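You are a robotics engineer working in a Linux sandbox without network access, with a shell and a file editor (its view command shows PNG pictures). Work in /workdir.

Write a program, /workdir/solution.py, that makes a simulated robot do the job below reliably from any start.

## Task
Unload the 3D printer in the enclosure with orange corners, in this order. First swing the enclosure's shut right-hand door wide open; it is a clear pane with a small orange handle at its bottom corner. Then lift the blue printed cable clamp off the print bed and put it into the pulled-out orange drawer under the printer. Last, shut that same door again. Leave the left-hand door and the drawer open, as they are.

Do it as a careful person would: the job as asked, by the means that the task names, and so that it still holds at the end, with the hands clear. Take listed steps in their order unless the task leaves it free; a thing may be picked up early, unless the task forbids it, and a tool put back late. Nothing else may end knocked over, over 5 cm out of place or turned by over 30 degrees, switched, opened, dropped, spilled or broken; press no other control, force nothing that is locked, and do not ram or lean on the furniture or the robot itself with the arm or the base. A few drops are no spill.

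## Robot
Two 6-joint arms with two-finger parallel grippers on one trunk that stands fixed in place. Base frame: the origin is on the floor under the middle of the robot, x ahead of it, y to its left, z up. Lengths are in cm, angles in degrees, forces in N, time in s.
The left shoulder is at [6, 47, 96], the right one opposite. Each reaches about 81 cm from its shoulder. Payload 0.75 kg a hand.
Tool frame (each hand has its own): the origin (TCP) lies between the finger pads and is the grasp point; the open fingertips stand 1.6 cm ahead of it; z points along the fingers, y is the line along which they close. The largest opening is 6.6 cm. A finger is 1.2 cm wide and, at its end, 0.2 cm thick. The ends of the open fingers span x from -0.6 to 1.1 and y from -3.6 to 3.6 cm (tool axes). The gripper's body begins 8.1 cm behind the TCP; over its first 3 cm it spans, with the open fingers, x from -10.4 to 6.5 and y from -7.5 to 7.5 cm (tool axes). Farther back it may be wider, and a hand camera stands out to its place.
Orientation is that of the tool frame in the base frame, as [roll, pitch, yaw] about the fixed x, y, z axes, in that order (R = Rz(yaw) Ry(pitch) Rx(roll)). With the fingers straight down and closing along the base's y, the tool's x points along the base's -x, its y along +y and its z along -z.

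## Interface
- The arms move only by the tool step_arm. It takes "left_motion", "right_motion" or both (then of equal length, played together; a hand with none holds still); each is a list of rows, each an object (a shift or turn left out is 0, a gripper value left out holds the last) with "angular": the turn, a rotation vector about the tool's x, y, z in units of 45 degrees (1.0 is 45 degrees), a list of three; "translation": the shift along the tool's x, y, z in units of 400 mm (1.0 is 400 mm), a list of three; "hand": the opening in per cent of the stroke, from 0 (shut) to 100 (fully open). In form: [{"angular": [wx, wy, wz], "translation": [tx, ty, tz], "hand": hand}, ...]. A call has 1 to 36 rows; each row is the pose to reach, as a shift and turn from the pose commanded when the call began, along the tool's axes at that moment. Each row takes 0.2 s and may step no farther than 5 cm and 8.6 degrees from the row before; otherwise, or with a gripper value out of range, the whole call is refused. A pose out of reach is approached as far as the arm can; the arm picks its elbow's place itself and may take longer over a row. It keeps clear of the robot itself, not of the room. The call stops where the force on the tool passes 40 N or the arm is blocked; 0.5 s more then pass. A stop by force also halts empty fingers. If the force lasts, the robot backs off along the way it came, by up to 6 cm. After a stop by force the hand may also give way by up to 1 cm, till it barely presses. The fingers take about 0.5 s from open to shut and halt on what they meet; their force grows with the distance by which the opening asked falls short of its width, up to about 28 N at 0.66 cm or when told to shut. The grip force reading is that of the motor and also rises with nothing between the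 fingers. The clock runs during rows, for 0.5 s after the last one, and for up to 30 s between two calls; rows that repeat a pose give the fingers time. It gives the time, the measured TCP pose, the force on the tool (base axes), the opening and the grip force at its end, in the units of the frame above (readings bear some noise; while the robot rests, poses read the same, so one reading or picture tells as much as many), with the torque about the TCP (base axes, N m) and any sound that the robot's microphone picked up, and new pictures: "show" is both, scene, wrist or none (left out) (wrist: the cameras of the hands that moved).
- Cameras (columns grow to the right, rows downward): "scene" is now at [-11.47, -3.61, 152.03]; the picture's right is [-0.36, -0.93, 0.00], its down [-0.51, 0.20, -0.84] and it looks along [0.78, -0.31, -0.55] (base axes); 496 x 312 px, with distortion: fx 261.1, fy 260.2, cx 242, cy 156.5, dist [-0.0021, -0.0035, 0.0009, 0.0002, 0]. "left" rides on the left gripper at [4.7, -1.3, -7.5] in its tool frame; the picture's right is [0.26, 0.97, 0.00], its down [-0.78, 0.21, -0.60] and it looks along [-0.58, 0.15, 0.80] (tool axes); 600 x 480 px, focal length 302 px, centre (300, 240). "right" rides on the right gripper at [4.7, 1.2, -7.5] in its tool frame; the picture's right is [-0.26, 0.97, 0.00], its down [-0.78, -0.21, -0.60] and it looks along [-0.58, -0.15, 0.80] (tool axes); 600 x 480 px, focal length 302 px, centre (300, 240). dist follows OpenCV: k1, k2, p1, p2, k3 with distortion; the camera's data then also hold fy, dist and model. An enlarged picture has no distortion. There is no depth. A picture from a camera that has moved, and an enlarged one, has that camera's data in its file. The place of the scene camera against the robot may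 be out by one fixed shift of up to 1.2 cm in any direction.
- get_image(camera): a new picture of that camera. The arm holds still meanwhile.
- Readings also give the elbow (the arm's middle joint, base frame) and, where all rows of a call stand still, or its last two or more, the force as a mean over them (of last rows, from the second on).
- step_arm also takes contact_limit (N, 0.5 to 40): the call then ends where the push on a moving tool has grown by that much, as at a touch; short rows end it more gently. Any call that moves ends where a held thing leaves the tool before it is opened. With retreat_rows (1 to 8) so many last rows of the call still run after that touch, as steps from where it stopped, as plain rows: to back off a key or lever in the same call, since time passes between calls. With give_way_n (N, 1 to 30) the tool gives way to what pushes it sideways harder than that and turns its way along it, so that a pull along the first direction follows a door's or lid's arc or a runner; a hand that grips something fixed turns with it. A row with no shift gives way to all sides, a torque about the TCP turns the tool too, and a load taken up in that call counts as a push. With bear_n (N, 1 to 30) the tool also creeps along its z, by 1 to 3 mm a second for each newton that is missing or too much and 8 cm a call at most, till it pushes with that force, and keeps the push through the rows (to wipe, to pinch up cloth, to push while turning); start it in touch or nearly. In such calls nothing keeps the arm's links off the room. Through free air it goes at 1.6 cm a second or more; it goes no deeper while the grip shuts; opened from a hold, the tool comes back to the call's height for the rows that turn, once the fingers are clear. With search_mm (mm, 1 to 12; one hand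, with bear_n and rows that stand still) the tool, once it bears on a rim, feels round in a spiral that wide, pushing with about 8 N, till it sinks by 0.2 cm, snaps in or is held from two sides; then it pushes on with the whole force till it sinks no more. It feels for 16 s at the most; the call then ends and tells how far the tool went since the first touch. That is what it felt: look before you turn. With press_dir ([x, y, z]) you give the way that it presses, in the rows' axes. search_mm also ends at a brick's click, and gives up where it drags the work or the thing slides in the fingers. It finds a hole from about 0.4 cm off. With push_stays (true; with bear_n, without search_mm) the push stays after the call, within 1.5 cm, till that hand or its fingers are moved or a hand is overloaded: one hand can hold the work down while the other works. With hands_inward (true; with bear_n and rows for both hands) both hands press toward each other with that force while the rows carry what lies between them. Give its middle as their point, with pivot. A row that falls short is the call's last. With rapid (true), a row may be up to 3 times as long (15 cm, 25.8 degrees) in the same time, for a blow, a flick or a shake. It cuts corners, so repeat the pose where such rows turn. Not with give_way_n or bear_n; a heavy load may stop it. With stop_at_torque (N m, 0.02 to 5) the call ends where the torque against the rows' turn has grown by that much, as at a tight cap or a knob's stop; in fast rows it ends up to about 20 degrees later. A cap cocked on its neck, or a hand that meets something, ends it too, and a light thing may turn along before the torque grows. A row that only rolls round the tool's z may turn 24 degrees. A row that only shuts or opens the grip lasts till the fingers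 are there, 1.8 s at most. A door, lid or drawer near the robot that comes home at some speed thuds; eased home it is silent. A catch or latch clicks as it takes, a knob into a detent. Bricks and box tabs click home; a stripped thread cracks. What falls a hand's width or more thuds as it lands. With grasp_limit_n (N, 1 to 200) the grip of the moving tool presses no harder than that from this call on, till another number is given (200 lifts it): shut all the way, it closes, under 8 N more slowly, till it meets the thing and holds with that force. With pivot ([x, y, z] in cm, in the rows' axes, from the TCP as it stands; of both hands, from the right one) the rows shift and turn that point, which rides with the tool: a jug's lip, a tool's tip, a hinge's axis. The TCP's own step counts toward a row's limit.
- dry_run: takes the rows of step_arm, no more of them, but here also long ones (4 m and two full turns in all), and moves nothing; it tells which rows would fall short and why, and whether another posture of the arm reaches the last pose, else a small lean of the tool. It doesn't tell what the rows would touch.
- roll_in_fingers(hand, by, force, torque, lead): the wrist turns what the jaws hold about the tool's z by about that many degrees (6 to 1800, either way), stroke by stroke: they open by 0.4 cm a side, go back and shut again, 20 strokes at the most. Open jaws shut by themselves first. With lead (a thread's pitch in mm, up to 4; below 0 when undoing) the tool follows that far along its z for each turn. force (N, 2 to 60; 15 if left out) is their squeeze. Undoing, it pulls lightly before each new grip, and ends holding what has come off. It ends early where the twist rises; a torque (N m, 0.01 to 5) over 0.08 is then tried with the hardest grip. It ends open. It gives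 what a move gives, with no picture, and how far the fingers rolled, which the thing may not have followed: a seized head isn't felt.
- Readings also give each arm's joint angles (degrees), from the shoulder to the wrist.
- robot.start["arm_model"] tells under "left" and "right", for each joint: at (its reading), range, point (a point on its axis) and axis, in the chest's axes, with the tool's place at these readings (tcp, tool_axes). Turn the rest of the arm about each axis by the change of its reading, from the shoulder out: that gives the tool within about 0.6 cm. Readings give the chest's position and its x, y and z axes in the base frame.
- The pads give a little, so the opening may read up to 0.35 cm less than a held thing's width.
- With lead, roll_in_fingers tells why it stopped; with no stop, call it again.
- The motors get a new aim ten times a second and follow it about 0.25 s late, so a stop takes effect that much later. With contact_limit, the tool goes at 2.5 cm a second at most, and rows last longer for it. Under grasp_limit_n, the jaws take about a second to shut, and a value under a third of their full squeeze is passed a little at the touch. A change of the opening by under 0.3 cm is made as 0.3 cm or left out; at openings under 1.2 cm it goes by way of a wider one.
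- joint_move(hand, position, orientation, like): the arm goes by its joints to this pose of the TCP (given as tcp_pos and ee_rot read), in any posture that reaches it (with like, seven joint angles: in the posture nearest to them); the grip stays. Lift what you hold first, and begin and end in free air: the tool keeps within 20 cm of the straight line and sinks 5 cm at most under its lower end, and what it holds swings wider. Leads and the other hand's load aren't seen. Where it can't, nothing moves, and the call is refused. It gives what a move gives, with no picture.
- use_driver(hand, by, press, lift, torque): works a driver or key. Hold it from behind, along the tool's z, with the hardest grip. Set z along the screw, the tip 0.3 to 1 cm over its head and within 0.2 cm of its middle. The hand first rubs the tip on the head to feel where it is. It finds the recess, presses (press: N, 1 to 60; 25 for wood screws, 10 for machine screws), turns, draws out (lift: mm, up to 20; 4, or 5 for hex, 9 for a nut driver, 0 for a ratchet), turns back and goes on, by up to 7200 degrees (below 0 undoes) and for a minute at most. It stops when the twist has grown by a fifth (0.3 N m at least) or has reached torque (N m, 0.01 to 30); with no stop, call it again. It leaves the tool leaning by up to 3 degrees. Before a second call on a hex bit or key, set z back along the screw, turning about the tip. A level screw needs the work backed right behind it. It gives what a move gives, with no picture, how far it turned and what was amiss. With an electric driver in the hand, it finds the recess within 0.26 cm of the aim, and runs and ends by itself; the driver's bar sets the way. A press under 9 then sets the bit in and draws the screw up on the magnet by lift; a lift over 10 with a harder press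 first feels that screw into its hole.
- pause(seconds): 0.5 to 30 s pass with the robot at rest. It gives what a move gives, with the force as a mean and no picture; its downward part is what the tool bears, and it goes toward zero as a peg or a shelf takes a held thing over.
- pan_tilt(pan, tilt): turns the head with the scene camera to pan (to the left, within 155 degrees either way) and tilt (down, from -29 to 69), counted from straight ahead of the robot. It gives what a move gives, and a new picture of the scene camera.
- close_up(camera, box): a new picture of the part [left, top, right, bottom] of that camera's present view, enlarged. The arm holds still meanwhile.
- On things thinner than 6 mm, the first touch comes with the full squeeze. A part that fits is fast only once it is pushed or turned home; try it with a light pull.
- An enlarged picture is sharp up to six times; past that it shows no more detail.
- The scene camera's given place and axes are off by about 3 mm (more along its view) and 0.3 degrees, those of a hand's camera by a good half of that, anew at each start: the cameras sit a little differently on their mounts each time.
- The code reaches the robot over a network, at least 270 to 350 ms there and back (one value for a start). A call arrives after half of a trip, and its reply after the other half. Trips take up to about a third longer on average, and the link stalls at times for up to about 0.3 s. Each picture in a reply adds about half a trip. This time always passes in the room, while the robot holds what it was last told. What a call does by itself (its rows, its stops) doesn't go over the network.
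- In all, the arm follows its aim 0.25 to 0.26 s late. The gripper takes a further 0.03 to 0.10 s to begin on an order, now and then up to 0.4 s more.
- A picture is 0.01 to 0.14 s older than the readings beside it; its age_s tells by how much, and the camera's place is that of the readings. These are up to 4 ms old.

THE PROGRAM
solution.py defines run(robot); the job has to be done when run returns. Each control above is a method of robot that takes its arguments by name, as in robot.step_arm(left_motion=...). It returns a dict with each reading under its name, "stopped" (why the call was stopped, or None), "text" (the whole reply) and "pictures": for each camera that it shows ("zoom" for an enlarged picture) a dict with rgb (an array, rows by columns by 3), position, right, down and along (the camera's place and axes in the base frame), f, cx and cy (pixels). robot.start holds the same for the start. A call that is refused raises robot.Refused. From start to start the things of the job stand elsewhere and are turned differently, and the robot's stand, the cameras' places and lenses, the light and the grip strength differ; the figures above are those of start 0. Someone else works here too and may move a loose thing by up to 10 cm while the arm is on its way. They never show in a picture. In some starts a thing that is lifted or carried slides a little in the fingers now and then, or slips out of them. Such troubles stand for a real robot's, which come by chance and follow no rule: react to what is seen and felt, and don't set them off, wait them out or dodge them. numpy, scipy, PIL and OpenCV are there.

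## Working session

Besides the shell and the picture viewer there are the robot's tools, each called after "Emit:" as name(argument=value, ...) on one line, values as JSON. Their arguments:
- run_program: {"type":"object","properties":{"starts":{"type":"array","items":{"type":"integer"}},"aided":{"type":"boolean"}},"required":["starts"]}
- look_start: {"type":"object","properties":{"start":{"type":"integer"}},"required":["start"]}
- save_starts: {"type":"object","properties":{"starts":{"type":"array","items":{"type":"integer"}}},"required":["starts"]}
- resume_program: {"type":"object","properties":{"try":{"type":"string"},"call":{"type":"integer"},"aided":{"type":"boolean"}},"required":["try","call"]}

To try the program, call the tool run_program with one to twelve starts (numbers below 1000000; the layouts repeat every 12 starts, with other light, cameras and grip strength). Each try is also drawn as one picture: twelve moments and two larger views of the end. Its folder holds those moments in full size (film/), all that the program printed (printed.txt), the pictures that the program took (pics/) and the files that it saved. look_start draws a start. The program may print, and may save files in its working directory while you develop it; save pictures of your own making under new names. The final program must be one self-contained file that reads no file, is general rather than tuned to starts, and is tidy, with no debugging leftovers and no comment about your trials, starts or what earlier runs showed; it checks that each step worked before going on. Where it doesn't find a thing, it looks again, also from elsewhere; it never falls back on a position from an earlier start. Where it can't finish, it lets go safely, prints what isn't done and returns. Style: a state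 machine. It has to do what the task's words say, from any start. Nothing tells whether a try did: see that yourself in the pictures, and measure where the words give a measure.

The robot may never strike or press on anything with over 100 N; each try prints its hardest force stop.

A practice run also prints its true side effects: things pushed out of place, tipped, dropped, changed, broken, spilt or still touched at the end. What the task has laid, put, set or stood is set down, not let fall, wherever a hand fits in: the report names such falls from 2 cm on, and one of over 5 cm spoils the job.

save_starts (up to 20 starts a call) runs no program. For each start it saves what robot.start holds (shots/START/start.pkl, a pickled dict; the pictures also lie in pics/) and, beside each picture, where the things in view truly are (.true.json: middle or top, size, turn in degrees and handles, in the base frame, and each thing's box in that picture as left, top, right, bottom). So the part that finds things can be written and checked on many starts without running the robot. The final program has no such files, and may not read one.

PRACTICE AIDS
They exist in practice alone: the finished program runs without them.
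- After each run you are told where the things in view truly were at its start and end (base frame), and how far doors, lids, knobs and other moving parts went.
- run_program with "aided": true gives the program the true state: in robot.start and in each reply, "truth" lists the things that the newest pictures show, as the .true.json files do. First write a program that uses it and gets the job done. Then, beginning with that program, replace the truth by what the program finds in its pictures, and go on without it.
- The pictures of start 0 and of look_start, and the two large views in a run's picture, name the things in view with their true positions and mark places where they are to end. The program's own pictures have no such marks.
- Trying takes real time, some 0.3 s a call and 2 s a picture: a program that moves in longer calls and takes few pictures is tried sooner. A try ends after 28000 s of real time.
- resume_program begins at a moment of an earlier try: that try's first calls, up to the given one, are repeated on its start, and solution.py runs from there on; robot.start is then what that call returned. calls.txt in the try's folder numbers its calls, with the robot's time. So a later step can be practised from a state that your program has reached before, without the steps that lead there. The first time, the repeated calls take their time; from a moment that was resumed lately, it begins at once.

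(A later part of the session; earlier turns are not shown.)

View /workdir/tmp/all.png

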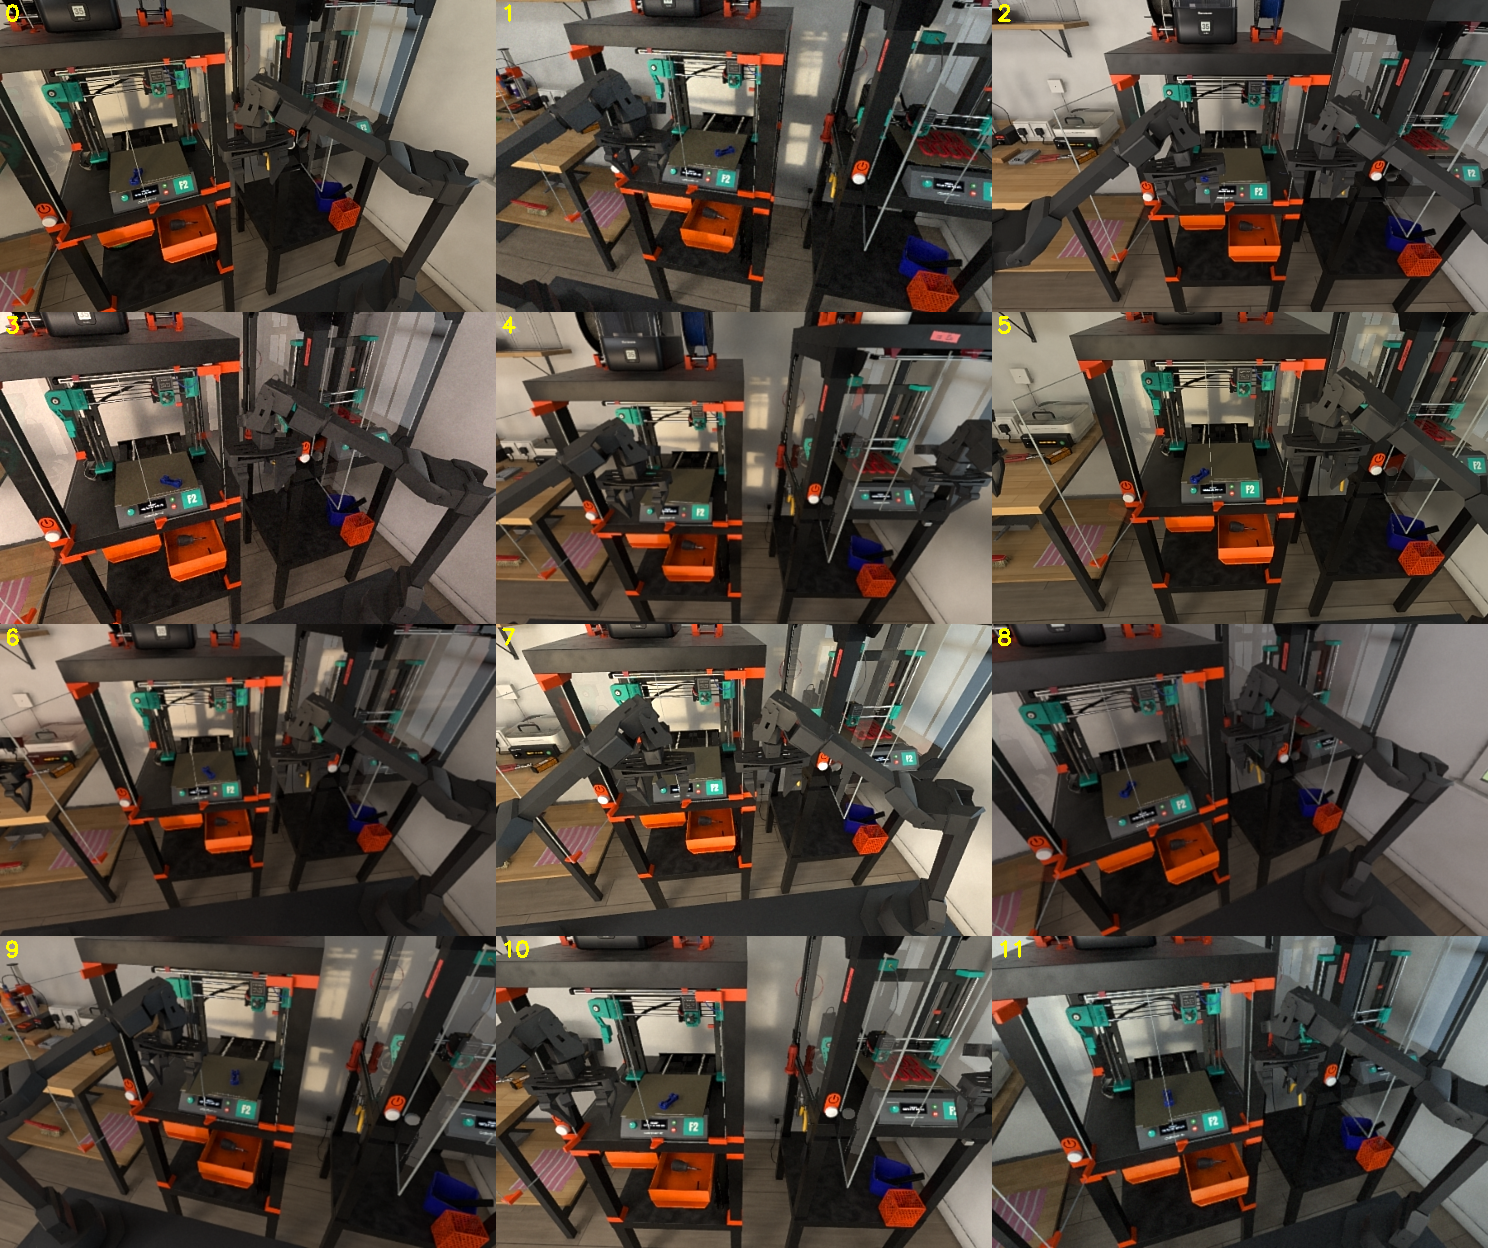

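View /workdir/tmp/s0.png

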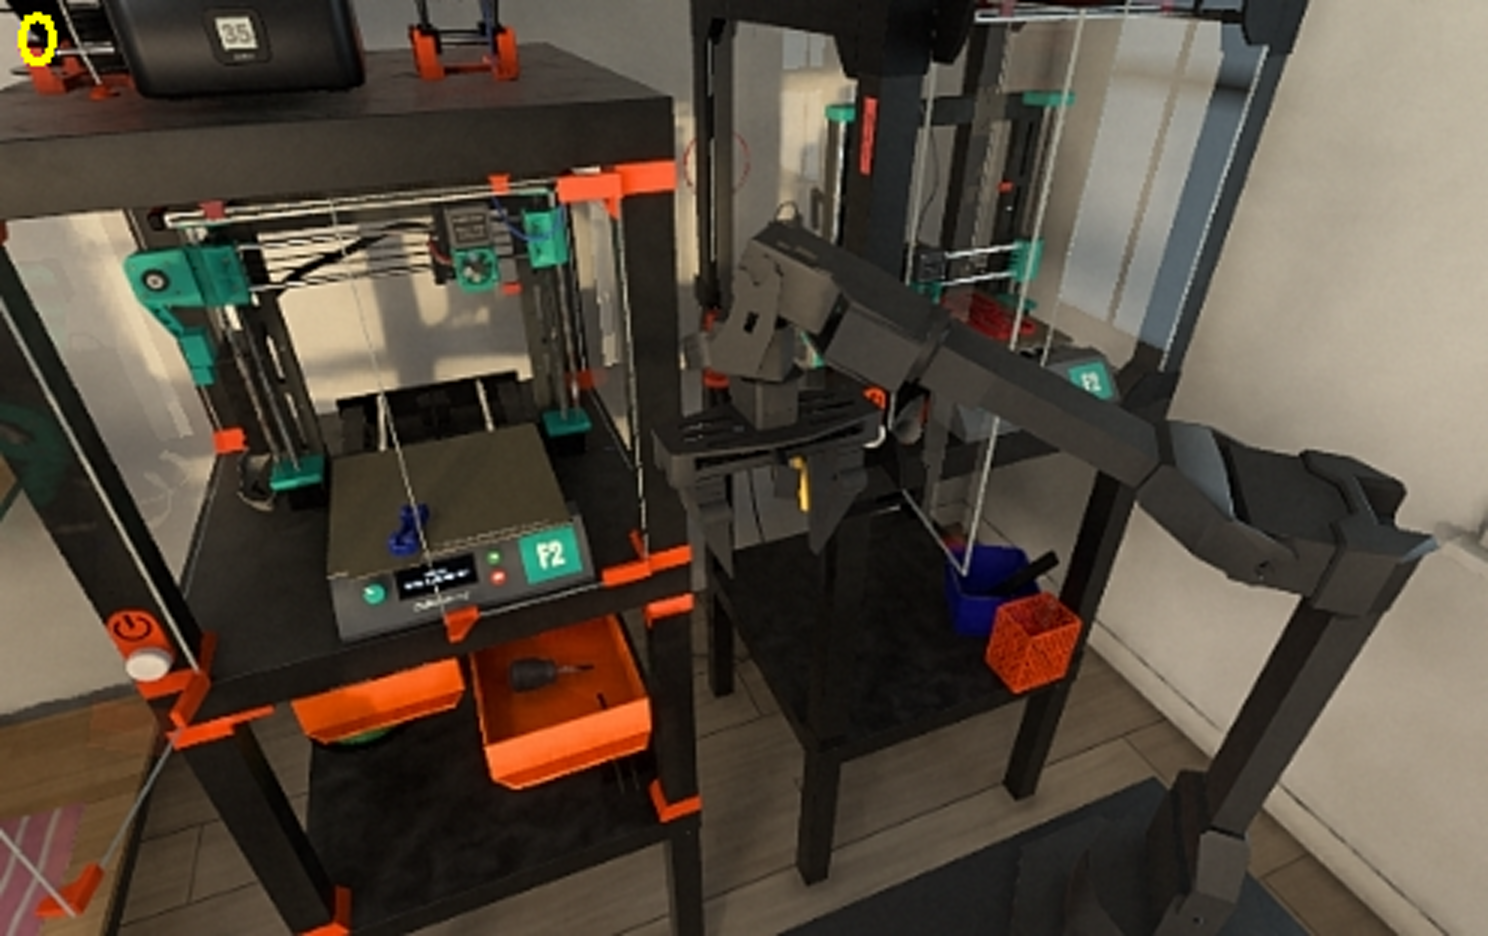

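```bash
cd /workdir; python3 -c "
import json,pickle,numpy as np,glob
for s in range(12):
    T={}
    for c in ['scene','right','left']:
        for t in json.load(open(f'shots/{s}/pics/000_{c}.true.json'))['things']: T.setdefault(t['name'],t)
    d=pickle.load(open(f'shots/{s}/start.pkl','rb'))
    print('---',s,'L',d['left_tcp_pos'],'R',d['right_tcp_pos'],'cam',d['pictures']['scene']['position'],round(d['pictures']['scene']['f']),d['head pan, tilt'])
    r=T['orange enclosure right door']; dr=T.get('orange tool drawer')
    P=np.array(r['pivot']); ax=-np.array(dr['axis']); 
    pl=np.array(T['orange enclosure left door']['pivot']) if 'orange enclosure left door' in T else None
    yaw=np.arctan2(ax[1],ax[0])
    if pl is not None: yaw=np.arctan2(pl[1]-P[1],pl[0]-P[0])-np.pi/2
    R=np.array([[np.cos(yaw),-np.sin(yaw),0],[np.sin(yaw),np.cos(yaw),0],[0,0,1]])
    print('pivot',P,'yaw',round(np.degrees(yaw),1))
    f=lambda p:np.round(R.T@(np.array(p)-P),1).tolist()
    for n,t in T.items():
        print('   ',n,'c',f(t['centre']),'h',[f(h) for h in t.get('handles',[])],'piv',f(t['pivot']) if 'pivot' in t else '','now',t.get('now',''),'yaw',round(t['yaw']-np.degrees(yaw)) if 'yaw' in t else '',t.get('size',''))
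"
```

```text
--- 0 L [30.03, 46.99, 116.36] R [27.95, -21.8, 116.66] cam [-11.47  -3.61 152.03] 261 [-21.3, 33.1]
pivot [ 54.4 -19.6  93. ] yaw 0.0
    orange enclosure right door c [0.0, 10.7, 21.6] h [[-1.9, 20.8, 0.6]] piv [0.0, 0.0, 0.0] now 0.0 yaw  
    blue cable clamp c [8.6, 23.7, 7.5] h [] piv  now  yaw -105 [2.5, 7.0, 1.9]
    orange tool drawer c [-4.1, 12.2, -9.0] h [[-13.7, 12.2, -10.1]] piv  now 13.0 yaw  
    orange enclosure left door c [-10.3, 47.0, 21.6] h [[-19.6, 51.4, 0.6]] piv [0.0, 44.2, 0.0] now 105.0 yaw  
    orange enclosure power button c [-0.4, 47.3, 4.9] h [[-1.0, 47.3, 4.9]] piv  now -0.0 yaw  
    black enclosure left door c [-5.1, -31.5, 30.0] h [[-16.1, -29.7, 24.4]] piv [4.6, -33.0, 3.9] now 99.0 yaw  
    hex key c [-8.4, 12.4, -9.7] h [[-10.0, 13.2, -9.7]] piv  now  yaw -86 [9.5, 3.6, 0.5]
    stubby screwdriver c [-1.9, 12.4, -8.3] h [[-1.7, 15.0, -8.3]] piv  now  yaw -95 [9.5, 3.6, 3.3]
--- 1 L [27.33, 31.78, 116.67] R [30.04, -47.01, 115.84] cam [-11.08   1.98 151.77] 261 [11.6, 34.6]
pivot [49.4 10.4 93. ] yaw 0.0
    orange enclosure right door c [0.0, 10.7, 21.6] h [[-1.9, 20.9, 0.6]] piv [0.0, 0.0, 0.0] now 0.0 yaw  
    blue cable clamp c [13.8, 12.7, 7.5] h [] piv  now  yaw -140 [2.5, 7.0, 1.9]
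    orange tool drawer c [-4.1, 12.2, -9.0] h [[-13.7, 12.3, -10.1]] piv  now 13.0 yaw  
    black enclosure right door c [4.6, -67.4, 30.0] h [[4.6, -56.2, 24.4]] piv [4.6, -77.2, 3.9] now 0.0 yaw  
    orange enclosure left door c [-10.3, 47.0, 21.6] h [[-19.6, 51.4, 0.6]] piv [0.0, 44.2, 0.0] now 105.0 yaw  
    black enclosure left door c [-5.1, -31.5, 30.0] h [[-16.1, -29.7, 24.4]] piv [4.6, -33.0, 3.9] now 99.0 yaw  
    black enclosure printer stop key c [6.9, -62.4, 7.3] h [[6.8, -62.4, 7.4]] piv  now -0.0 yaw  
    black enclosure printer dial c [7.5, -50.2, 8.4] h [[7.3, -50.2, 8.6]] piv [7.9, -50.2, 8.0] now -50.0 yaw  
    black enclosure printer start key c [8.4, -62.4, 8.9] h [[8.3, -62.4, 9.1]] piv  now -0.0 yaw  
    orange enclosure printer stop key c [2.7, 15.8, 2.8] h [[2.6, 15.8, 2.9]] piv  now -0.0 yaw  
    orange enclosure printer dial c [3.3, 28.0, 3.9] h [[3.1, 28.0, 4.1]] piv [3.7, 28.0, 3.5] now -50.0 yaw  
    orange enclosure printer start key c [4.2, 15.8, 4.4] h [[4.1, 15.8, 4.6]] piv  now -0.0 yaw  
    hex key c [-8.4, 12.4, -9.7] h [[-10.0, 13.2, -9.7]] piv  now  yaw -86 [9.5, 3.6, 0.5]
    black enclosure power button c [4.2, -30.4, 9.6] h [[3.6, -30.4, 9.6]] piv  now -0.0 yaw  
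    stubby screwdriver c [-1.9, 12.4, -8.3] h [[-1.7, 15.0, -8.3]] piv  now  yaw -95 [9.5, 3.6, 3.3]
    orange enclosure power button c [-0.4, 47.3, 4.9] h [[-1.0, 47.3, 4.9]] piv  now -0.0 yaw  
--- 2 L [27.68, 8.79, 116.75] R [29.7, -19.29, 116.63] cam [-1.0790e+01 -1.2000e-01  1.5205e+02] 236 [-0.7, 33.0]
pivot [ 49.4 -19.6  93. ] yaw 0.0
    orange enclosure right door c [0.0, 10.7, 21.6] h [[-1.9, 20.8, 0.6]] piv [0.0, 0.0, 0.0] now 0.0 yaw  
    blue cable clamp c [8.6, 28.0, 7.5] h [] piv  now  yaw -108 [2.5, 7.0, 1.9]
    orange tool drawer c [-4.1, 12.2, -9.0] h [[-13.7, 12.2, -10.1]] piv  now 13.0 yaw  
    orange enclosure left door c [-10.3, 47.0, 21.6] h [[-19.6, 51.4, 0.6]] piv [0.0, 44.2, 0.0] now 105.0 yaw  
    orange enclosure printer dial c [3.3, 28.0, 3.9] h [[3.1, 28.0, 4.1]] piv [3.7, 28.0, 3.5] now -50.0 yaw  
    orange enclosure printer stop key c [2.7, 15.8, 2.8] h [[2.6, 15.8, 2.9]] piv  now -0.0 yaw  
    orange enclosure printer start key c [4.2, 15.8, 4.4] h [[4.1, 15.8, 4.6]] piv  now -0.0 yaw  
    orange enclosure power button c [-0.4, 47.3, 4.9] h [[-1.0, 47.3, 4.9]] piv  now -0.0 yaw  
    black enclosure left door c [-5.1, -31.5, 30.0] h [[-16.1, -29.7, 24.4]] piv [4.6, -33.0, 3.9] now 99.0 yaw  
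    hex key c [-8.4, 12.4, -9.7] h [[-10.0, 13.2, -9.7]] piv  now  yaw -86 [9.5, 3.6, 0.5]
    stubby screwdriver c [-1.9, 12.4, -8.3] h [[-1.7, 15.0, -8.3]] piv  now  yaw -95 [9.5, 3.6, 3.3]
    black enclosure power button c [4.2, -30.4, 9.6] h [[3.6, -30.4, 9.6]] piv  now -0.0 yaw  
    pink nozzle label c [7.0, -27.8, 43.6] h [] piv  now  yaw -90 [7.0, 1.7, 0.0]
    textured steel sheet c [15.8, 19.5, 6.5] h [] piv  now  yaw -90 [25.0, 25.2, 0.1]
    orange enclosure print bed c [16.6, 19.5, 5.9] h [] piv  now -15.0 yaw  
--- 3 L [30.04, 47.02, 116.55] R [27.86, -21.91, 116.71] cam [-11.47  -3.39 151.8 ] 265 [-20.1, 34.4]
pivot [ 49.4 -19.6  93. ] yaw 0.0
    orange enclosure right door c [0.0, 10.7, 21.6] h [[-1.9, 20.9, 0.6]] piv [0.0, 0.0, 0.0] now 0.0 yaw  
    blue cable clamp c [9.5, 15.0, 7.5] h [] piv  now  yaw -43 [2.5, 7.0, 1.9]
    orange tool drawer c [-4.1, 12.2, -9.0] h [[-13.7, 12.3, -10.1]] piv  now 13.0 yaw  
    orange enclosure left door c [-10.3, 47.0, 21.6] h [[-19.6, 51.4, 0.6]] piv [0.0, 44.2, 0.0] now 105.0 yaw  
    orange enclosure power button c [-0.4, 47.3, 4.9] h [[-1.0, 47.3, 4.9]] piv  now -0.0 yaw  
    black enclosure left door c [-5.1, -31.5, 30.0] h [[-16.1, -29.7, 24.4]] piv [4.6, -33.0, 3.9] now 99.0 yaw  
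    hex key c [-8.4, 12.4, -9.7] h [[-10.0, 13.2, -9.7]] piv  now  yaw -86 [9.5, 3.6, 0.5]
    stubby screwdriver c [-1.9, 12.4, -8.3] h [[-1.7, 15.0, -8.3]] piv  now  yaw -95 [9.5, 3.6, 3.3]
    black enclosure power button c [4.2, -30.4, 9.6] h [[3.6, -30.4, 9.6]] piv  now -0.0 yaw  
    pink nozzle label c [7.0, -27.8, 43.6] h [] piv  now  yaw -90 [7.0, 1.7, 0.0]
    orange enclosure printer dial c [3.3, 28.0, 3.9] h [[3.1, 28.0, 4.1]] piv [3.7, 28.0, 3.5] now -50.0 yaw  
--- 4 L [26.8, 23.17, 116.66] R [30.1, -46.95, 115.81] cam [-1.073e+01  1.200e-01  1.522e+02] 219 [0.7, 32.1]
pivot [44.4  5.4 93. ] yaw 0.0
    orange enclosure right door c [0.0, 10.7, 21.6] h [[-1.9, 20.9, 0.6]] piv [0.0, 0.0, 0.0] now 0.0 yaw  
    blue cable clamp c [17.1, 28.0, 7.5] h [] piv  now  yaw -154 [2.5, 7.0, 1.9]
    orange tool drawer c [-4.1, 12.2, -9.0] h [[-13.7, 12.3, -10.1]] piv  now 13.0 yaw  
    black enclosure left door c [-5.1, -31.5, 30.0] h [[-16.1, -29.7, 24.4]] piv [4.6, -33.0, 3.9] now 99.0 yaw  
    black enclosure right door c [4.6, -67.4, 30.0] h [[4.6, -56.2, 24.4]] piv [4.6, -77.2, 3.9] now 0.0 yaw  
    black enclosure printer dial c [7.5, -50.2, 8.4] h [[7.3, -50.2, 8.6]] piv [7.9, -50.2, 8.0] now -50.0 yaw  
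    black enclosure printer stop key c [6.9, -62.4, 7.3] h [[6.8, -62.4, 7.4]] piv  now -0.0 yaw  
    black enclosure printer start key c [8.4, -62.4, 8.9] h [[8.3, -62.4, 9.1]] piv  now -0.0 yaw  
    orange enclosure printer start key c [4.2, 15.8, 4.4] h [[4.1, 15.8, 4.6]] piv  now -0.0 yaw  
    orange enclosure printer stop key c [2.7, 15.8, 2.8] h [[2.6, 15.8, 2.9]] piv  now -0.0 yaw  
    orange enclosure left door c [-10.3, 47.0, 21.6] h [[-19.6, 51.4, 0.6]] piv [0.0, 44.2, 0.0] now 105.0 yaw  
    orange enclosure printer dial c [3.3, 28.0, 3.9] h [[3.1, 28.0, 4.1]] piv [3.7, 28.0, 3.5] now -50.0 yaw  
    black enclosure power button c [4.2, -30.4, 9.6] h [[3.6, -30.4, 9.6]] piv  now -0.0 yaw  
    hex key c [-8.4, 12.4, -9.7] h [[-10.0, 13.2, -9.7]] piv  now  yaw -86 [9.5, 3.6, 0.5]
    stubby screwdriver c [-1.9, 12.4, -8.3] h [[-1.7, 15.0, -8.3]] piv  now  yaw -95 [9.5, 3.6, 3.3]
    textured steel sheet c [15.8, 19.5, 6.5] h [] piv  now  yaw -90 [25.0, 25.2, 0.1]
--- 5 L [30.1, 47.03, 118.24] R [29.14, -20.15, 118.7] cam [-10.99  -0.5  151.55] 258 [-3.0, 35.9]
pivot [ 49.4 -19.6  93. ] yaw 0.0
    orange enclosure right door c [0.0, 10.7, 21.6] h [[-1.9, 20.8, 0.6]] piv [0.0, 0.0, 0.0] now 0.0 yaw  
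    blue cable clamp c [6.5, 26.0, 7.5] h [] piv  now  yaw -127 [2.5, 7.0, 1.9]
    orange tool drawer c [-4.1, 12.2, -9.0] h [[-13.7, 12.2, -10.1]] piv  now 13.0 yaw  
    orange enclosure left door c [-10.3, 47.0, 21.6] h [[-19.6, 51.4, 0.6]] piv [0.0, 44.2, 0.0] now 105.0 yaw  
    orange enclosure power button c [-0.4, 47.3, 4.9] h [[-1.0, 47.3, 4.9]] piv  now -0.0 yaw  
    black enclosure left door c [-5.1, -31.5, 30.0] h [[-16.1, -29.7, 24.4]] piv [4.6, -33.0, 3.9] now 99.0 yaw  
    hex key c [-8.4, 12.4, -9.7] h [[-10.0, 13.2, -9.7]] piv  now  yaw -86 [9.5, 3.6, 0.5]
    stubby screwdriver c [-1.9, 12.4, -8.3] h [[-1.7, 15.0, -8.3]] piv  now  yaw -95 [9.5, 3.6, 3.3]
    black enclosure power button c [4.2, -30.4, 9.6] h [[3.6, -30.4, 9.6]] piv  now -0.0 yaw  
    orange enclosure printer dial c [3.3, 28.0, 3.9] h [[3.1, 28.0, 4.1]] piv [3.7, 28.0, 3.5] now -50.0 yaw  
    pink nozzle label c [7.0, -27.8, 43.6] h [] piv  now  yaw -90 [7.0, 1.7, 0.0]
--- 6 L [30.0, 47.02, 116.17] R [29.02, -20.27, 116.63] cam [-11.18  -1.23 151.25] 220 [-7.3, 37.6]
pivot [ 49.4 -14.6  93. ] yaw 0.0
    orange enclosure right door c [0.0, 10.7, 21.6] h [[-1.9, 20.9, 0.6]] piv [0.0, 0.0, 0.0] now 0.0 yaw  
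    blue cable clamp c [10.6, 17.8, 7.5] h [] piv  now  yaw -66 [2.5, 7.0, 1.9]
    orange tool drawer c [-4.1, 12.2, -9.0] h [[-13.7, 12.3, -10.1]] piv  now 13.0 yaw  
    orange enclosure left door c [-10.3, 47.0, 21.6] h [[-19.6, 51.4, 0.6]] piv [0.0, 44.2, 0.0] now 105.0 yaw  
    orange enclosure power button c [-0.4, 47.3, 4.9] h [[-1.0, 47.3, 4.9]] piv  now -0.0 yaw  
    black enclosure left door c [-5.1, -31.5, 30.0] h [[-16.1, -29.7, 24.4]] piv [4.6, -33.0, 3.9] now 99.0 yaw  
    black enclosure power button c [4.2, -30.4, 9.6] h [[3.6, -30.4, 9.6]] piv  now -0.0 yaw  
    hex key c [-8.4, 12.4, -9.7] h [[-10.0, 13.2, -9.7]] piv  now  yaw -86 [9.5, 3.6, 0.5]
    pink nozzle label c [7.0, -27.8, 43.6] h [] piv  now  yaw -90 [7.0, 1.7, 0.0]
    stubby screwdriver c [-1.9, 12.4, -8.3] h [[-1.7, 15.0, -8.3]] piv  now  yaw -95 [9.5, 3.6, 3.3]
    orange enclosure printer dial c [3.3, 28.0, 3.9] h [[3.1, 28.0, 4.1]] piv [3.7, 28.0, 3.5] now -50.0 yaw  
--- 7 L [26.81, 11.11, 116.62] R [26.25, -12.5, 116.57] cam [-11.23  -1.09 151.09] 228 [-6.6, 38.6]
pivot [49.4 -9.6 93. ] yaw 0.0
    orange enclosure right door c [0.0, 10.7, 21.6] h [[-1.9, 20.8, 0.6]] piv [0.0, 0.0, 0.0] now 0.0 yaw  
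    blue cable clamp c [10.8, 21.3, 7.5] h [] piv  now  yaw 26 [2.5, 7.0, 1.9]
    orange tool drawer c [-4.1, 12.2, -9.0] h [[-13.7, 12.2, -10.1]] piv  now 13.0 yaw  
    orange enclosure left door c [-10.3, 47.0, 21.6] h [[-19.6, 51.4, 0.6]] piv [0.0, 44.2, 0.0] now 105.0 yaw  
    orange enclosure printer stop key c [2.7, 15.8, 2.8] h [[2.6, 15.8, 2.9]] piv  now -0.0 yaw  
    orange enclosure printer start key c [4.2, 15.8, 4.4] h [[4.1, 15.8, 4.6]] piv  now -0.0 yaw  
    orange enclosure printer dial c [3.3, 28.0, 3.9] h [[3.1, 28.0, 4.1]] piv [3.7, 28.0, 3.5] now -50.0 yaw  
    black enclosure left door c [-5.1, -31.5, 30.0] h [[-16.1, -29.7, 24.4]] piv [4.6, -33.0, 3.9] now 99.0 yaw  
    hex key c [-8.4, 12.4, -9.7] h [[-10.0, 13.2, -9.7]] piv  now  yaw -86 [9.5, 3.6, 0.5]
    stubby screwdriver c [-1.9, 12.4, -8.3] h [[-1.7, 15.0, -8.3]] piv  now  yaw -95 [9.5, 3.6, 3.3]
    orange enclosure power button c [-0.4, 47.3, 4.9] h [[-1.0, 47.3, 4.9]] piv  now -0.0 yaw  
    black enclosure power button c [4.2, -30.4, 9.6] h [[3.6, -30.4, 9.6]] piv  now -0.0 yaw  
    textured steel sheet c [15.8, 19.5, 6.5] h [] piv  now  yaw -90 [25.0, 25.2, 0.1]
    orange enclosure print bed c [16.6, 19.5, 5.9] h [] piv  now -15.0 yaw  
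    pink nozzle label c [7.0, -27.8, 43.6] h [] piv  now  yaw -90 [7.0, 1.7, 0.0]
--- 8 L [30.09, 46.95, 118.48] R [29.09, -30.11, 118.82] cam [-12.09  -4.24 151.24] 241 [-26.1, 37.7]
pivot [ 44.4 -24.6  93. ] yaw 0.0
    orange enclosure right door c [0.0, 10.7, 21.6] h [[-1.9, 20.9, 0.6]] piv [0.0, 0.0, 0.0] now 0.0 yaw  
    blue cable clamp c [14.3, 24.1, 7.5] h [] piv  now  yaw 58 [2.5, 7.0, 1.9]
    orange tool drawer c [-4.1, 12.2, -9.0] h [[-13.7, 12.3, -10.1]] piv  now 13.0 yaw  
    orange enclosure left door c [-10.3, 47.0, 21.6] h [[-19.6, 51.4, 0.6]] piv [0.0, 44.2, 0.0] now 105.0 yaw  
    black enclosure left door c [-5.1, -31.5, 30.0] h [[-16.1, -29.7, 24.4]] piv [4.6, -33.0, 3.9] now 99.0 yaw  
    orange enclosure power button c [-0.4, 47.3, 4.9] h [[-1.0, 47.3, 4.9]] piv  now -0.0 yaw  
    black enclosure power button c [4.2, -30.4, 9.6] h [[3.6, -30.4, 9.6]] piv  now -0.0 yaw  
    pink nozzle label c [7.0, -27.8, 43.6] h [] piv  now  yaw -90 [7.0, 1.7, 0.0]
    hex key c [-8.4, 12.4, -9.7] h [[-10.0, 13.2, -9.7]] piv  now  yaw -86 [9.5, 3.6, 0.5]
    stubby screwdriver c [-1.9, 12.4, -8.3] h [[-1.7, 15.0, -8.3]] piv  now  yaw -95 [9.5, 3.6, 3.3]
    filament feed tube c [25.9, 4.4, 36.8] h [] piv  now  yaw  
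    orange enclosure printer dial c [3.3, 28.0, 3.9] h [[3.1, 28.0, 4.1]] piv [3.7, 28.0, 3.5] now -50.0 yaw  
    textured steel sheet c [15.8, 19.5, 6.5] h [] piv  now  yaw -90 [25.0, 25.2, 0.1]
--- 9 L [31.27, 27.81, 116.64] R [30.06, -47.04, 115.85] cam [-11.4    2.32 151.21] 265 [14.0, 37.9]
pivot [44.4  5.4 93. ] yaw 0.0
    orange enclosure right door c [0.0, 10.7, 21.6] h [[-1.9, 20.9, 0.6]] piv [0.0, 0.0, 0.0] now 0.0 yaw  
    blue cable clamp c [14.4, 16.3, 7.5] h [] piv  now  yaw -77 [2.5, 7.0, 1.9]
    orange tool drawer c [-4.1, 12.2, -9.0] h [[-13.7, 12.3, -10.1]] piv  now 13.0 yaw  
    black enclosure left door c [-5.1, -31.5, 30.0] h [[-16.1, -29.7, 24.4]] piv [4.6, -33.0, 3.9] now 99.0 yaw  
    orange enclosure left door c [-10.3, 47.0, 21.6] h [[-19.6, 51.4, 0.6]] piv [0.0, 44.2, 0.0] now 105.0 yaw  
    black enclosure right door c [4.6, -67.4, 30.0] h [[4.6, -56.2, 24.4]] piv [4.6, -77.2, 3.9] now 0.0 yaw  
    orange enclosure printer dial c [3.3, 28.0, 3.9] h [[3.1, 28.0, 4.1]] piv [3.7, 28.0, 3.5] now -50.0 yaw  
    black enclosure printer dial c [7.5, -50.2, 8.4] h [[7.3, -50.2, 8.6]] piv [7.9, -50.2, 8.0] now -50.0 yaw  
    orange enclosure printer start key c [4.2, 15.8, 4.4] h [[4.1, 15.8, 4.6]] piv  now -0.0 yaw  
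    orange enclosure printer stop key c [2.7, 15.8, 2.8] h [[2.6, 15.8, 2.9]] piv  now -0.0 yaw  
    black enclosure printer stop key c [6.9, -62.4, 7.3] h [[6.8, -62.4, 7.4]] piv  now -0.0 yaw  
    black enclosure printer start key c [8.4, -62.4, 8.9] h [[8.3, -62.4, 9.1]] piv  now -0.0 yaw  
    black enclosure power button c [4.2, -30.4, 9.6] h [[3.6, -30.4, 9.6]] piv  now -0.0 yaw  
    orange enclosure power button c [-0.4, 47.3, 4.9] h [[-1.0, 47.3, 4.9]] piv  now -0.0 yaw  
    textured steel sheet c [15.8, 19.5, 6.5] h [] piv  now  yaw -90 [25.0, 25.2, 0.1]
    orange enclosure print bed c [16.6, 19.5, 5.9] h [] piv  now -15.0 yaw  
--- 10 L [28.46, 30.72, 116.75] R [30.07, -47.05, 115.83] cam [-10.96   0.19 151.59] 261 [1.1, 35.6]
pivot [44.4  5.4 93. ] yaw 0.0
    orange enclosure right door c [0.0, 10.7, 21.6] h [[-1.9, 20.9, 0.6]] piv [0.0, 0.0, 0.0] now 0.0 yaw  
    blue cable clamp c [11.0, 18.5, 7.5] h [] piv  now  yaw 64 [2.5, 7.0, 1.9]
    orange tool drawer c [-4.1, 12.2, -9.0] h [[-13.7, 12.3, -10.1]] piv  now 13.0 yaw  
    orange enclosure left door c [-10.3, 47.0, 21.6] h [[-19.6, 51.4, 0.6]] piv [0.0, 44.2, 0.0] now 105.0 yaw  
    black enclosure left door c [-5.1, -31.5, 30.0] h [[-16.1, -29.7, 24.4]] piv [4.6, -33.0, 3.9] now 99.0 yaw  
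    black enclosure right door c [4.6, -67.4, 30.0] h [[4.6, -56.2, 24.4]] piv [4.6, -77.2, 3.9] now 0.0 yaw  
    black enclosure printer dial c [7.5, -50.2, 8.4] h [[7.3, -50.2, 8.6]] piv [7.9, -50.2, 8.0] now -50.0 yaw  
    orange enclosure printer dial c [3.3, 28.0, 3.9] h [[3.1, 28.0, 4.1]] piv [3.7, 28.0, 3.5] now -50.0 yaw  
    black enclosure printer stop key c [6.9, -62.4, 7.3] h [[6.8, -62.4, 7.4]] piv  now -0.0 yaw  
    black enclosure printer start key c [8.4, -62.4, 8.9] h [[8.3, -62.4, 9.1]] piv  now -0.0 yaw  
    orange enclosure printer start key c [4.2, 15.8, 4.4] h [[4.1, 15.8, 4.6]] piv  now -0.0 yaw  
    orange enclosure printer stop key c [2.7, 15.8, 2.8] h [[2.6, 15.8, 2.9]] piv  now -0.0 yaw  
    black enclosure power button c [4.2, -30.4, 9.6] h [[3.6, -30.4, 9.6]] piv  now -0.0 yaw  
    orange enclosure power button c [-0.4, 47.3, 4.9] h [[-1.0, 47.3, 4.9]] piv  now -0.0 yaw  
    hex key c [-8.4, 12.4, -9.7] h [[-10.0, 13.2, -9.7]] piv  now  yaw -86 [9.5, 3.6, 0.5]
    stubby screwdriver c [-1.9, 12.4, -8.3] h [[-1.7, 15.0, -8.3]] piv  now  yaw -95 [9.5, 3.6, 3.3]
--- 11 L [30.05, 46.95, 116.33] R [31.26, -27.88, 116.64] cam [-11.45  -2.86 151.43] 263 [-17.2, 36.6]
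pivot [ 44.4 -24.6  93. ] yaw 0.0
    orange enclosure right door c [0.0, 10.7, 21.6] h [[-1.9, 20.8, 0.6]] piv [0.0, 0.0, 0.0] now 0.0 yaw  
    blue cable clamp c [14.3, 21.8, 7.5] h [] piv  now  yaw -90 [2.5, 7.0, 1.9]
    orange tool drawer c [-4.1, 12.2, -9.0] h [[-13.7, 12.2, -10.1]] piv  now 13.0 yaw  
    orange enclosure left door c [-10.3, 47.0, 21.6] h [[-19.6, 51.4, 0.6]] piv [0.0, 44.2, 0.0] now 105.0 yaw  
    black enclosure left door c [-5.1, -31.5, 30.0] h [[-16.1, -29.7, 24.4]] piv [4.6, -33.0, 3.9] now 99.0 yaw  
    orange enclosure power button c [-0.4, 47.3, 4.9] h [[-1.0, 47.3, 4.9]] piv  now -0.0 yaw  
    black enclosure power button c [4.2, -30.4, 9.6] h [[3.6, -30.4, 9.6]] piv  now -0.0 yaw  
    hex key c [-8.4, 12.4, -9.7] h [[-10.0, 13.2, -9.7]] piv  now  yaw -86 [9.5, 3.6, 0.5]
    pink nozzle label c [7.0, -27.8, 43.6] h [] piv  now  yaw -90 [7.0, 1.7, 0.0]
    stubby screwdriver c [-1.9, 12.4, -8.3] h [[-1.7, 15.0, -8.3]] piv  now  yaw -95 [9.5, 3.6, 3.3]
    orange enclosure printer dial c [3.3, 28.0, 3.9] h [[3.1, 28.0, 4.1]] piv [3.7, 28.0, 3.5] now -50.0 yaw  
    textured steel sheet c [15.8, 19.5, 6.5] h [] piv  now  yaw -90 [25.0, 25.2, 0.1]
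    orange enclosure print bed c [16.6, 19.5, 5.9] h [] piv  now -15.0 yaw  
    filament feed tube c [25.9, 4.4, 36.8] h [] piv  now  yaw  
    orange enclosure print head c [26.4, 11.8, 32.2] h [] piv  now 7.8 yaw  
```

```bash
cd /workdir; cat > solution.py <<'E'
import numpy as np, pickle
def proj(c,p):
    d=np.array(p)-c['position']; z=d@c['along']
    return c['cx']+c['f']*(d@c['right'])/z, c['cy']+c['f']*(d@c['down'])/z
def run(robot):
    T={t['name']:t for t in robot.start['truth']['things']} if isinstance(robot.start['truth'],dict) else {t['name']:t for t in robot.start['truth']}
    print(type(robot.start['truth']))
    P=np.array(T['orange enclosure right door']['pivot'])
    c=robot.start['pictures']['scene']
    out=[]
    for p,w in [(P+[-1.9,20.8,.6],20),(P+[-6,12,-8],45),(T['blue cable clamp']['centre'],20),(np.array(robot.start['right_tcp_pos'])+[0,0,8],70),(P+[0,20,15],120)]:
        u,v=proj(c,p)
        box=[max(0,int(u-w)),max(0,int(v-w*.8)),min(496,int(u+w)),min(312,int(v+w*.8))]
        r=robot.close_up(camera='scene',box=box)
        z=r['pictures']['zoom']
        print(box,z['rgb'].shape,{k:v for k,v in z.items() if k!='rgb'})
        print(r['text'])
        out.append(z)
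    pickle.dump(out,open('zooms.pkl','wb'))
E
```

```text
(no output)
```

Emit:
run_program(starts=[3], aided=true)

```text
start 3: the program ran to its end; ended at 2 s after 5 calls; force stops 0; side effects: none; picture: runs/003_start3/film.png
truly, at the start (base frame, cm): orange enclosure right door middle [49.4, -8.9, 114.6], turned to 0.0 degrees (shut 0.0, open 130.0); blue cable clamp middle [58.9, -4.6, 100.5], turned -43.0 degrees; orange tool drawer middle [45.3, -7.4, 84.0], slid to 13.0 (shut 0.0, open 16.0); orange enclosure left door middle [39.1, 27.4, 114.6], turned to 105.0 degrees (shut 0.0, open 130.0); orange enclosure power button middle [49.0, 27.7, 97.9], slid to -0.0 (shut 0.0, open 0.3); black enclosure left door middle [44.3, -51.1, 123.0], turned to 99.0 degrees (shut 0.0, open 130.0); hex key middle [41.0, -7.2, 83.3], turned -86.0 degrees; stubby screwdriver middle [47.5, -7.2, 84.7], turned -95.0 degrees; black enclosure power button middle [53.6, -50.0, 102.6], slid to -0.0 (shut 0.0, open 0.3); pink nozzle label middle [56.4, -47.4, 136.6], turned -90.0 degrees; orange enclosure printer dial middle [52.7, 8.4, 96.9], turned to -50.0 degrees (shut -50.0, open 50.0)
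truly, at the end (base frame, cm): orange enclosure right door middle [49.4, -8.9, 114.6], turned to 0.0 degrees (shut 0.0, open 130.0); blue cable clamp middle [58.9, -4.6, 100.5], turned -43.0 degrees; orange tool drawer middle [45.3, -7.4, 84.0], slid to 13.0 (shut 0.0, open 16.0); orange enclosure left door middle [39.1, 27.4, 114.6], turned to 105.0 degrees (shut 0.0, open 130.0); orange enclosure power button middle [49.0, 27.7, 97.9], slid to -0.0 (shut 0.0, open 0.3); black enclosure left door middle [44.3, -51.1, 123.0], turned to 99.0 degrees (shut 0.0, open 130.0); orange enclosure printer stop key middle [52.1, -3.8, 95.8], slid to -0.0 (shut 0.0, open 0.2); orange enclosure printer start key middle [53.6, -3.8, 97.4], slid to -0.0 (shut 0.0, open 0.2); hex key middle [41.0, -7.2, 83.3], turned -86.0 degrees; stubby screwdriver middle [47.5, -7.2, 84.7], turned -95.0 degrees; black enclosure power button middle [53.6, -50.0, 102.6], slid to -0.0 (shut 0.0, open 0.3); pink nozzle label middle [56.4, -47.4, 136.6], turned -90.0 degrees; orange enclosure printer dial middle [52.7, 8.4, 96.9], turned to -50.0 degrees (shut -50.0, open 50.0)
truly, parts that move: orange enclosure right door turns from 0 (shut) to 130 (open) degrees: 0 at the start, 0 to 0 on the way, 0 at the end; orange tool drawer slides from 0 (shut) to 160 (open) mm: 130 at the start, 130 to 130 on the way, 130 at the end; orange enclosure left door turns from 0 (shut) to 130 (open) degrees: 105 at the start, 105 to 105 on the way, 105 at the end; orange enclosure power button slides from 0 (shut) to 3 (open) mm: -0 at the start, -0 to -0 on the way, -0 at the end; black enclosure left door turns from 0 (shut) to 130 (open) degrees: 99 at the start, 99 to 99 on the way, 99 at the end; black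 enclosure power button slides from 0 (shut) to 3 (open) mm: -0 at the start, -0 to -0 on the way, -0 at the end; orange enclosure printer dial turns from -50 (shut) to 50 (open) degrees: -50 at the start, -50 to -50 on the way, -50 at the end; orange enclosure printer start key slides from 0 (shut) to 2 (open) mm: -0 at the start, -0 to -0 on the way, -0 at the end
<class 'list'>
[137, 201, 177, 233] (312, 496, 3) {'position': array([-11.47,  -3.39, 151.8 ]), 'right': array([-0.3444, -0.9388,  0.    ]), 'down': array([-0.5298,  0.1943, -0.8256]), 'along': array([ 0.7751, -0.2843, -0.5643]), 'f': 2576.3, 'cx': 1074.4, 'cy': -434.1, 'age_s': 0.1}
9.72 times; it has an f, cx and cy of its own
[148, 202, 238, 274] (312, 496, 3) {'position': array([-11.47,  -3.39, 151.8 ]), 'right': array([-0.3444, -0.9388,  0.    ]), 'down': array([-0.5298,  0.1943, -0.8256]), 'along': array([ 0.7751, -0.2843, -0.5643]), 'f': 1143.3, 'cx': 459.3, 'cy': -197.0, 'age_s': 0.106}
4.31 times; it has an f, cx and cy of its own
[148, 155, 188, 187] (312, 496, 3) {'position': array([-11.47,  -3.39, 151.8 ]), 'right': array([-0.3444, -0.9388,  0.    ]), 'down': array([-0.5298,  0.1943, -0.8256]), 'along': array([ 0.7751, -0.2843, -0.5643]), 'f': 2569.7, 'cx': 965.4, 'cy': 15.2, 'age_s': 0.111}
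9.69 times; it has an f, cx and cy of its own
[191, 89, 331, 201] (312, 496, 3) {'position': array([-11.47,  -3.39, 151.8 ]), 'right': array([-0.3444, -0.9388,  0.    ]), 'down': array([-0.5298,  0.1943, -0.8256]), 'along': array([ 0.7751, -0.2843, -0.5643]), 'f': 734.1, 'cx': 195.3, 'cy': 187.8, 'age_s': 0.117}
2.77 times; it has an f, cx and cy of its own
[30, 77, 270, 269] (312, 496, 3) {'position': array([-11.47,  -3.39, 151.8 ]), 'right': array([-0.3444, -0.9388,  0.    ]), 'down': array([-0.5298,  0.1943, -0.8256]), 'along': array([ 0.7751, -0.2843, -0.5643]), 'f': 427.2, 'cx': 396.9, 'cy': 129.2, 'age_s': 0.099}
1.61 times; it has an f, cx and cy of its own
```

```bash
cd /workdir; ls runs/003_start3 runs/003_start3/pics; python3 -c "
import pickle,cv2,numpy as np
z=pickle.load(open('runs/003_start3/zooms.pkl','rb'))
ims=[cv2.resize(a['rgb'][:,:,::-1],None,fx=1.5,fy=1.5,interpolation=cv2.INTER_CUBIC) for a in z[:4]]
cv2.imwrite('tmp/a.png',np.vstack([np.hstack(ims[:2]),np.hstack(ims[2:])]))
"
```

```text
runs/003_start3:
calls.txt
film
film.png
pics
printed.txt
solution.py
zooms.pkl

runs/003_start3/pics:
000_left.json
000_left.png
000_right.json
000_right.png
000_scene.json
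000_scene.png
001_zoom.json
001_zoom.png
002_zoom.json
002_zoom.png
003_zoom.json
003_zoom.png
004_zoom.json
004_zoom.png
005_zoom.json
005_zoom.png
```

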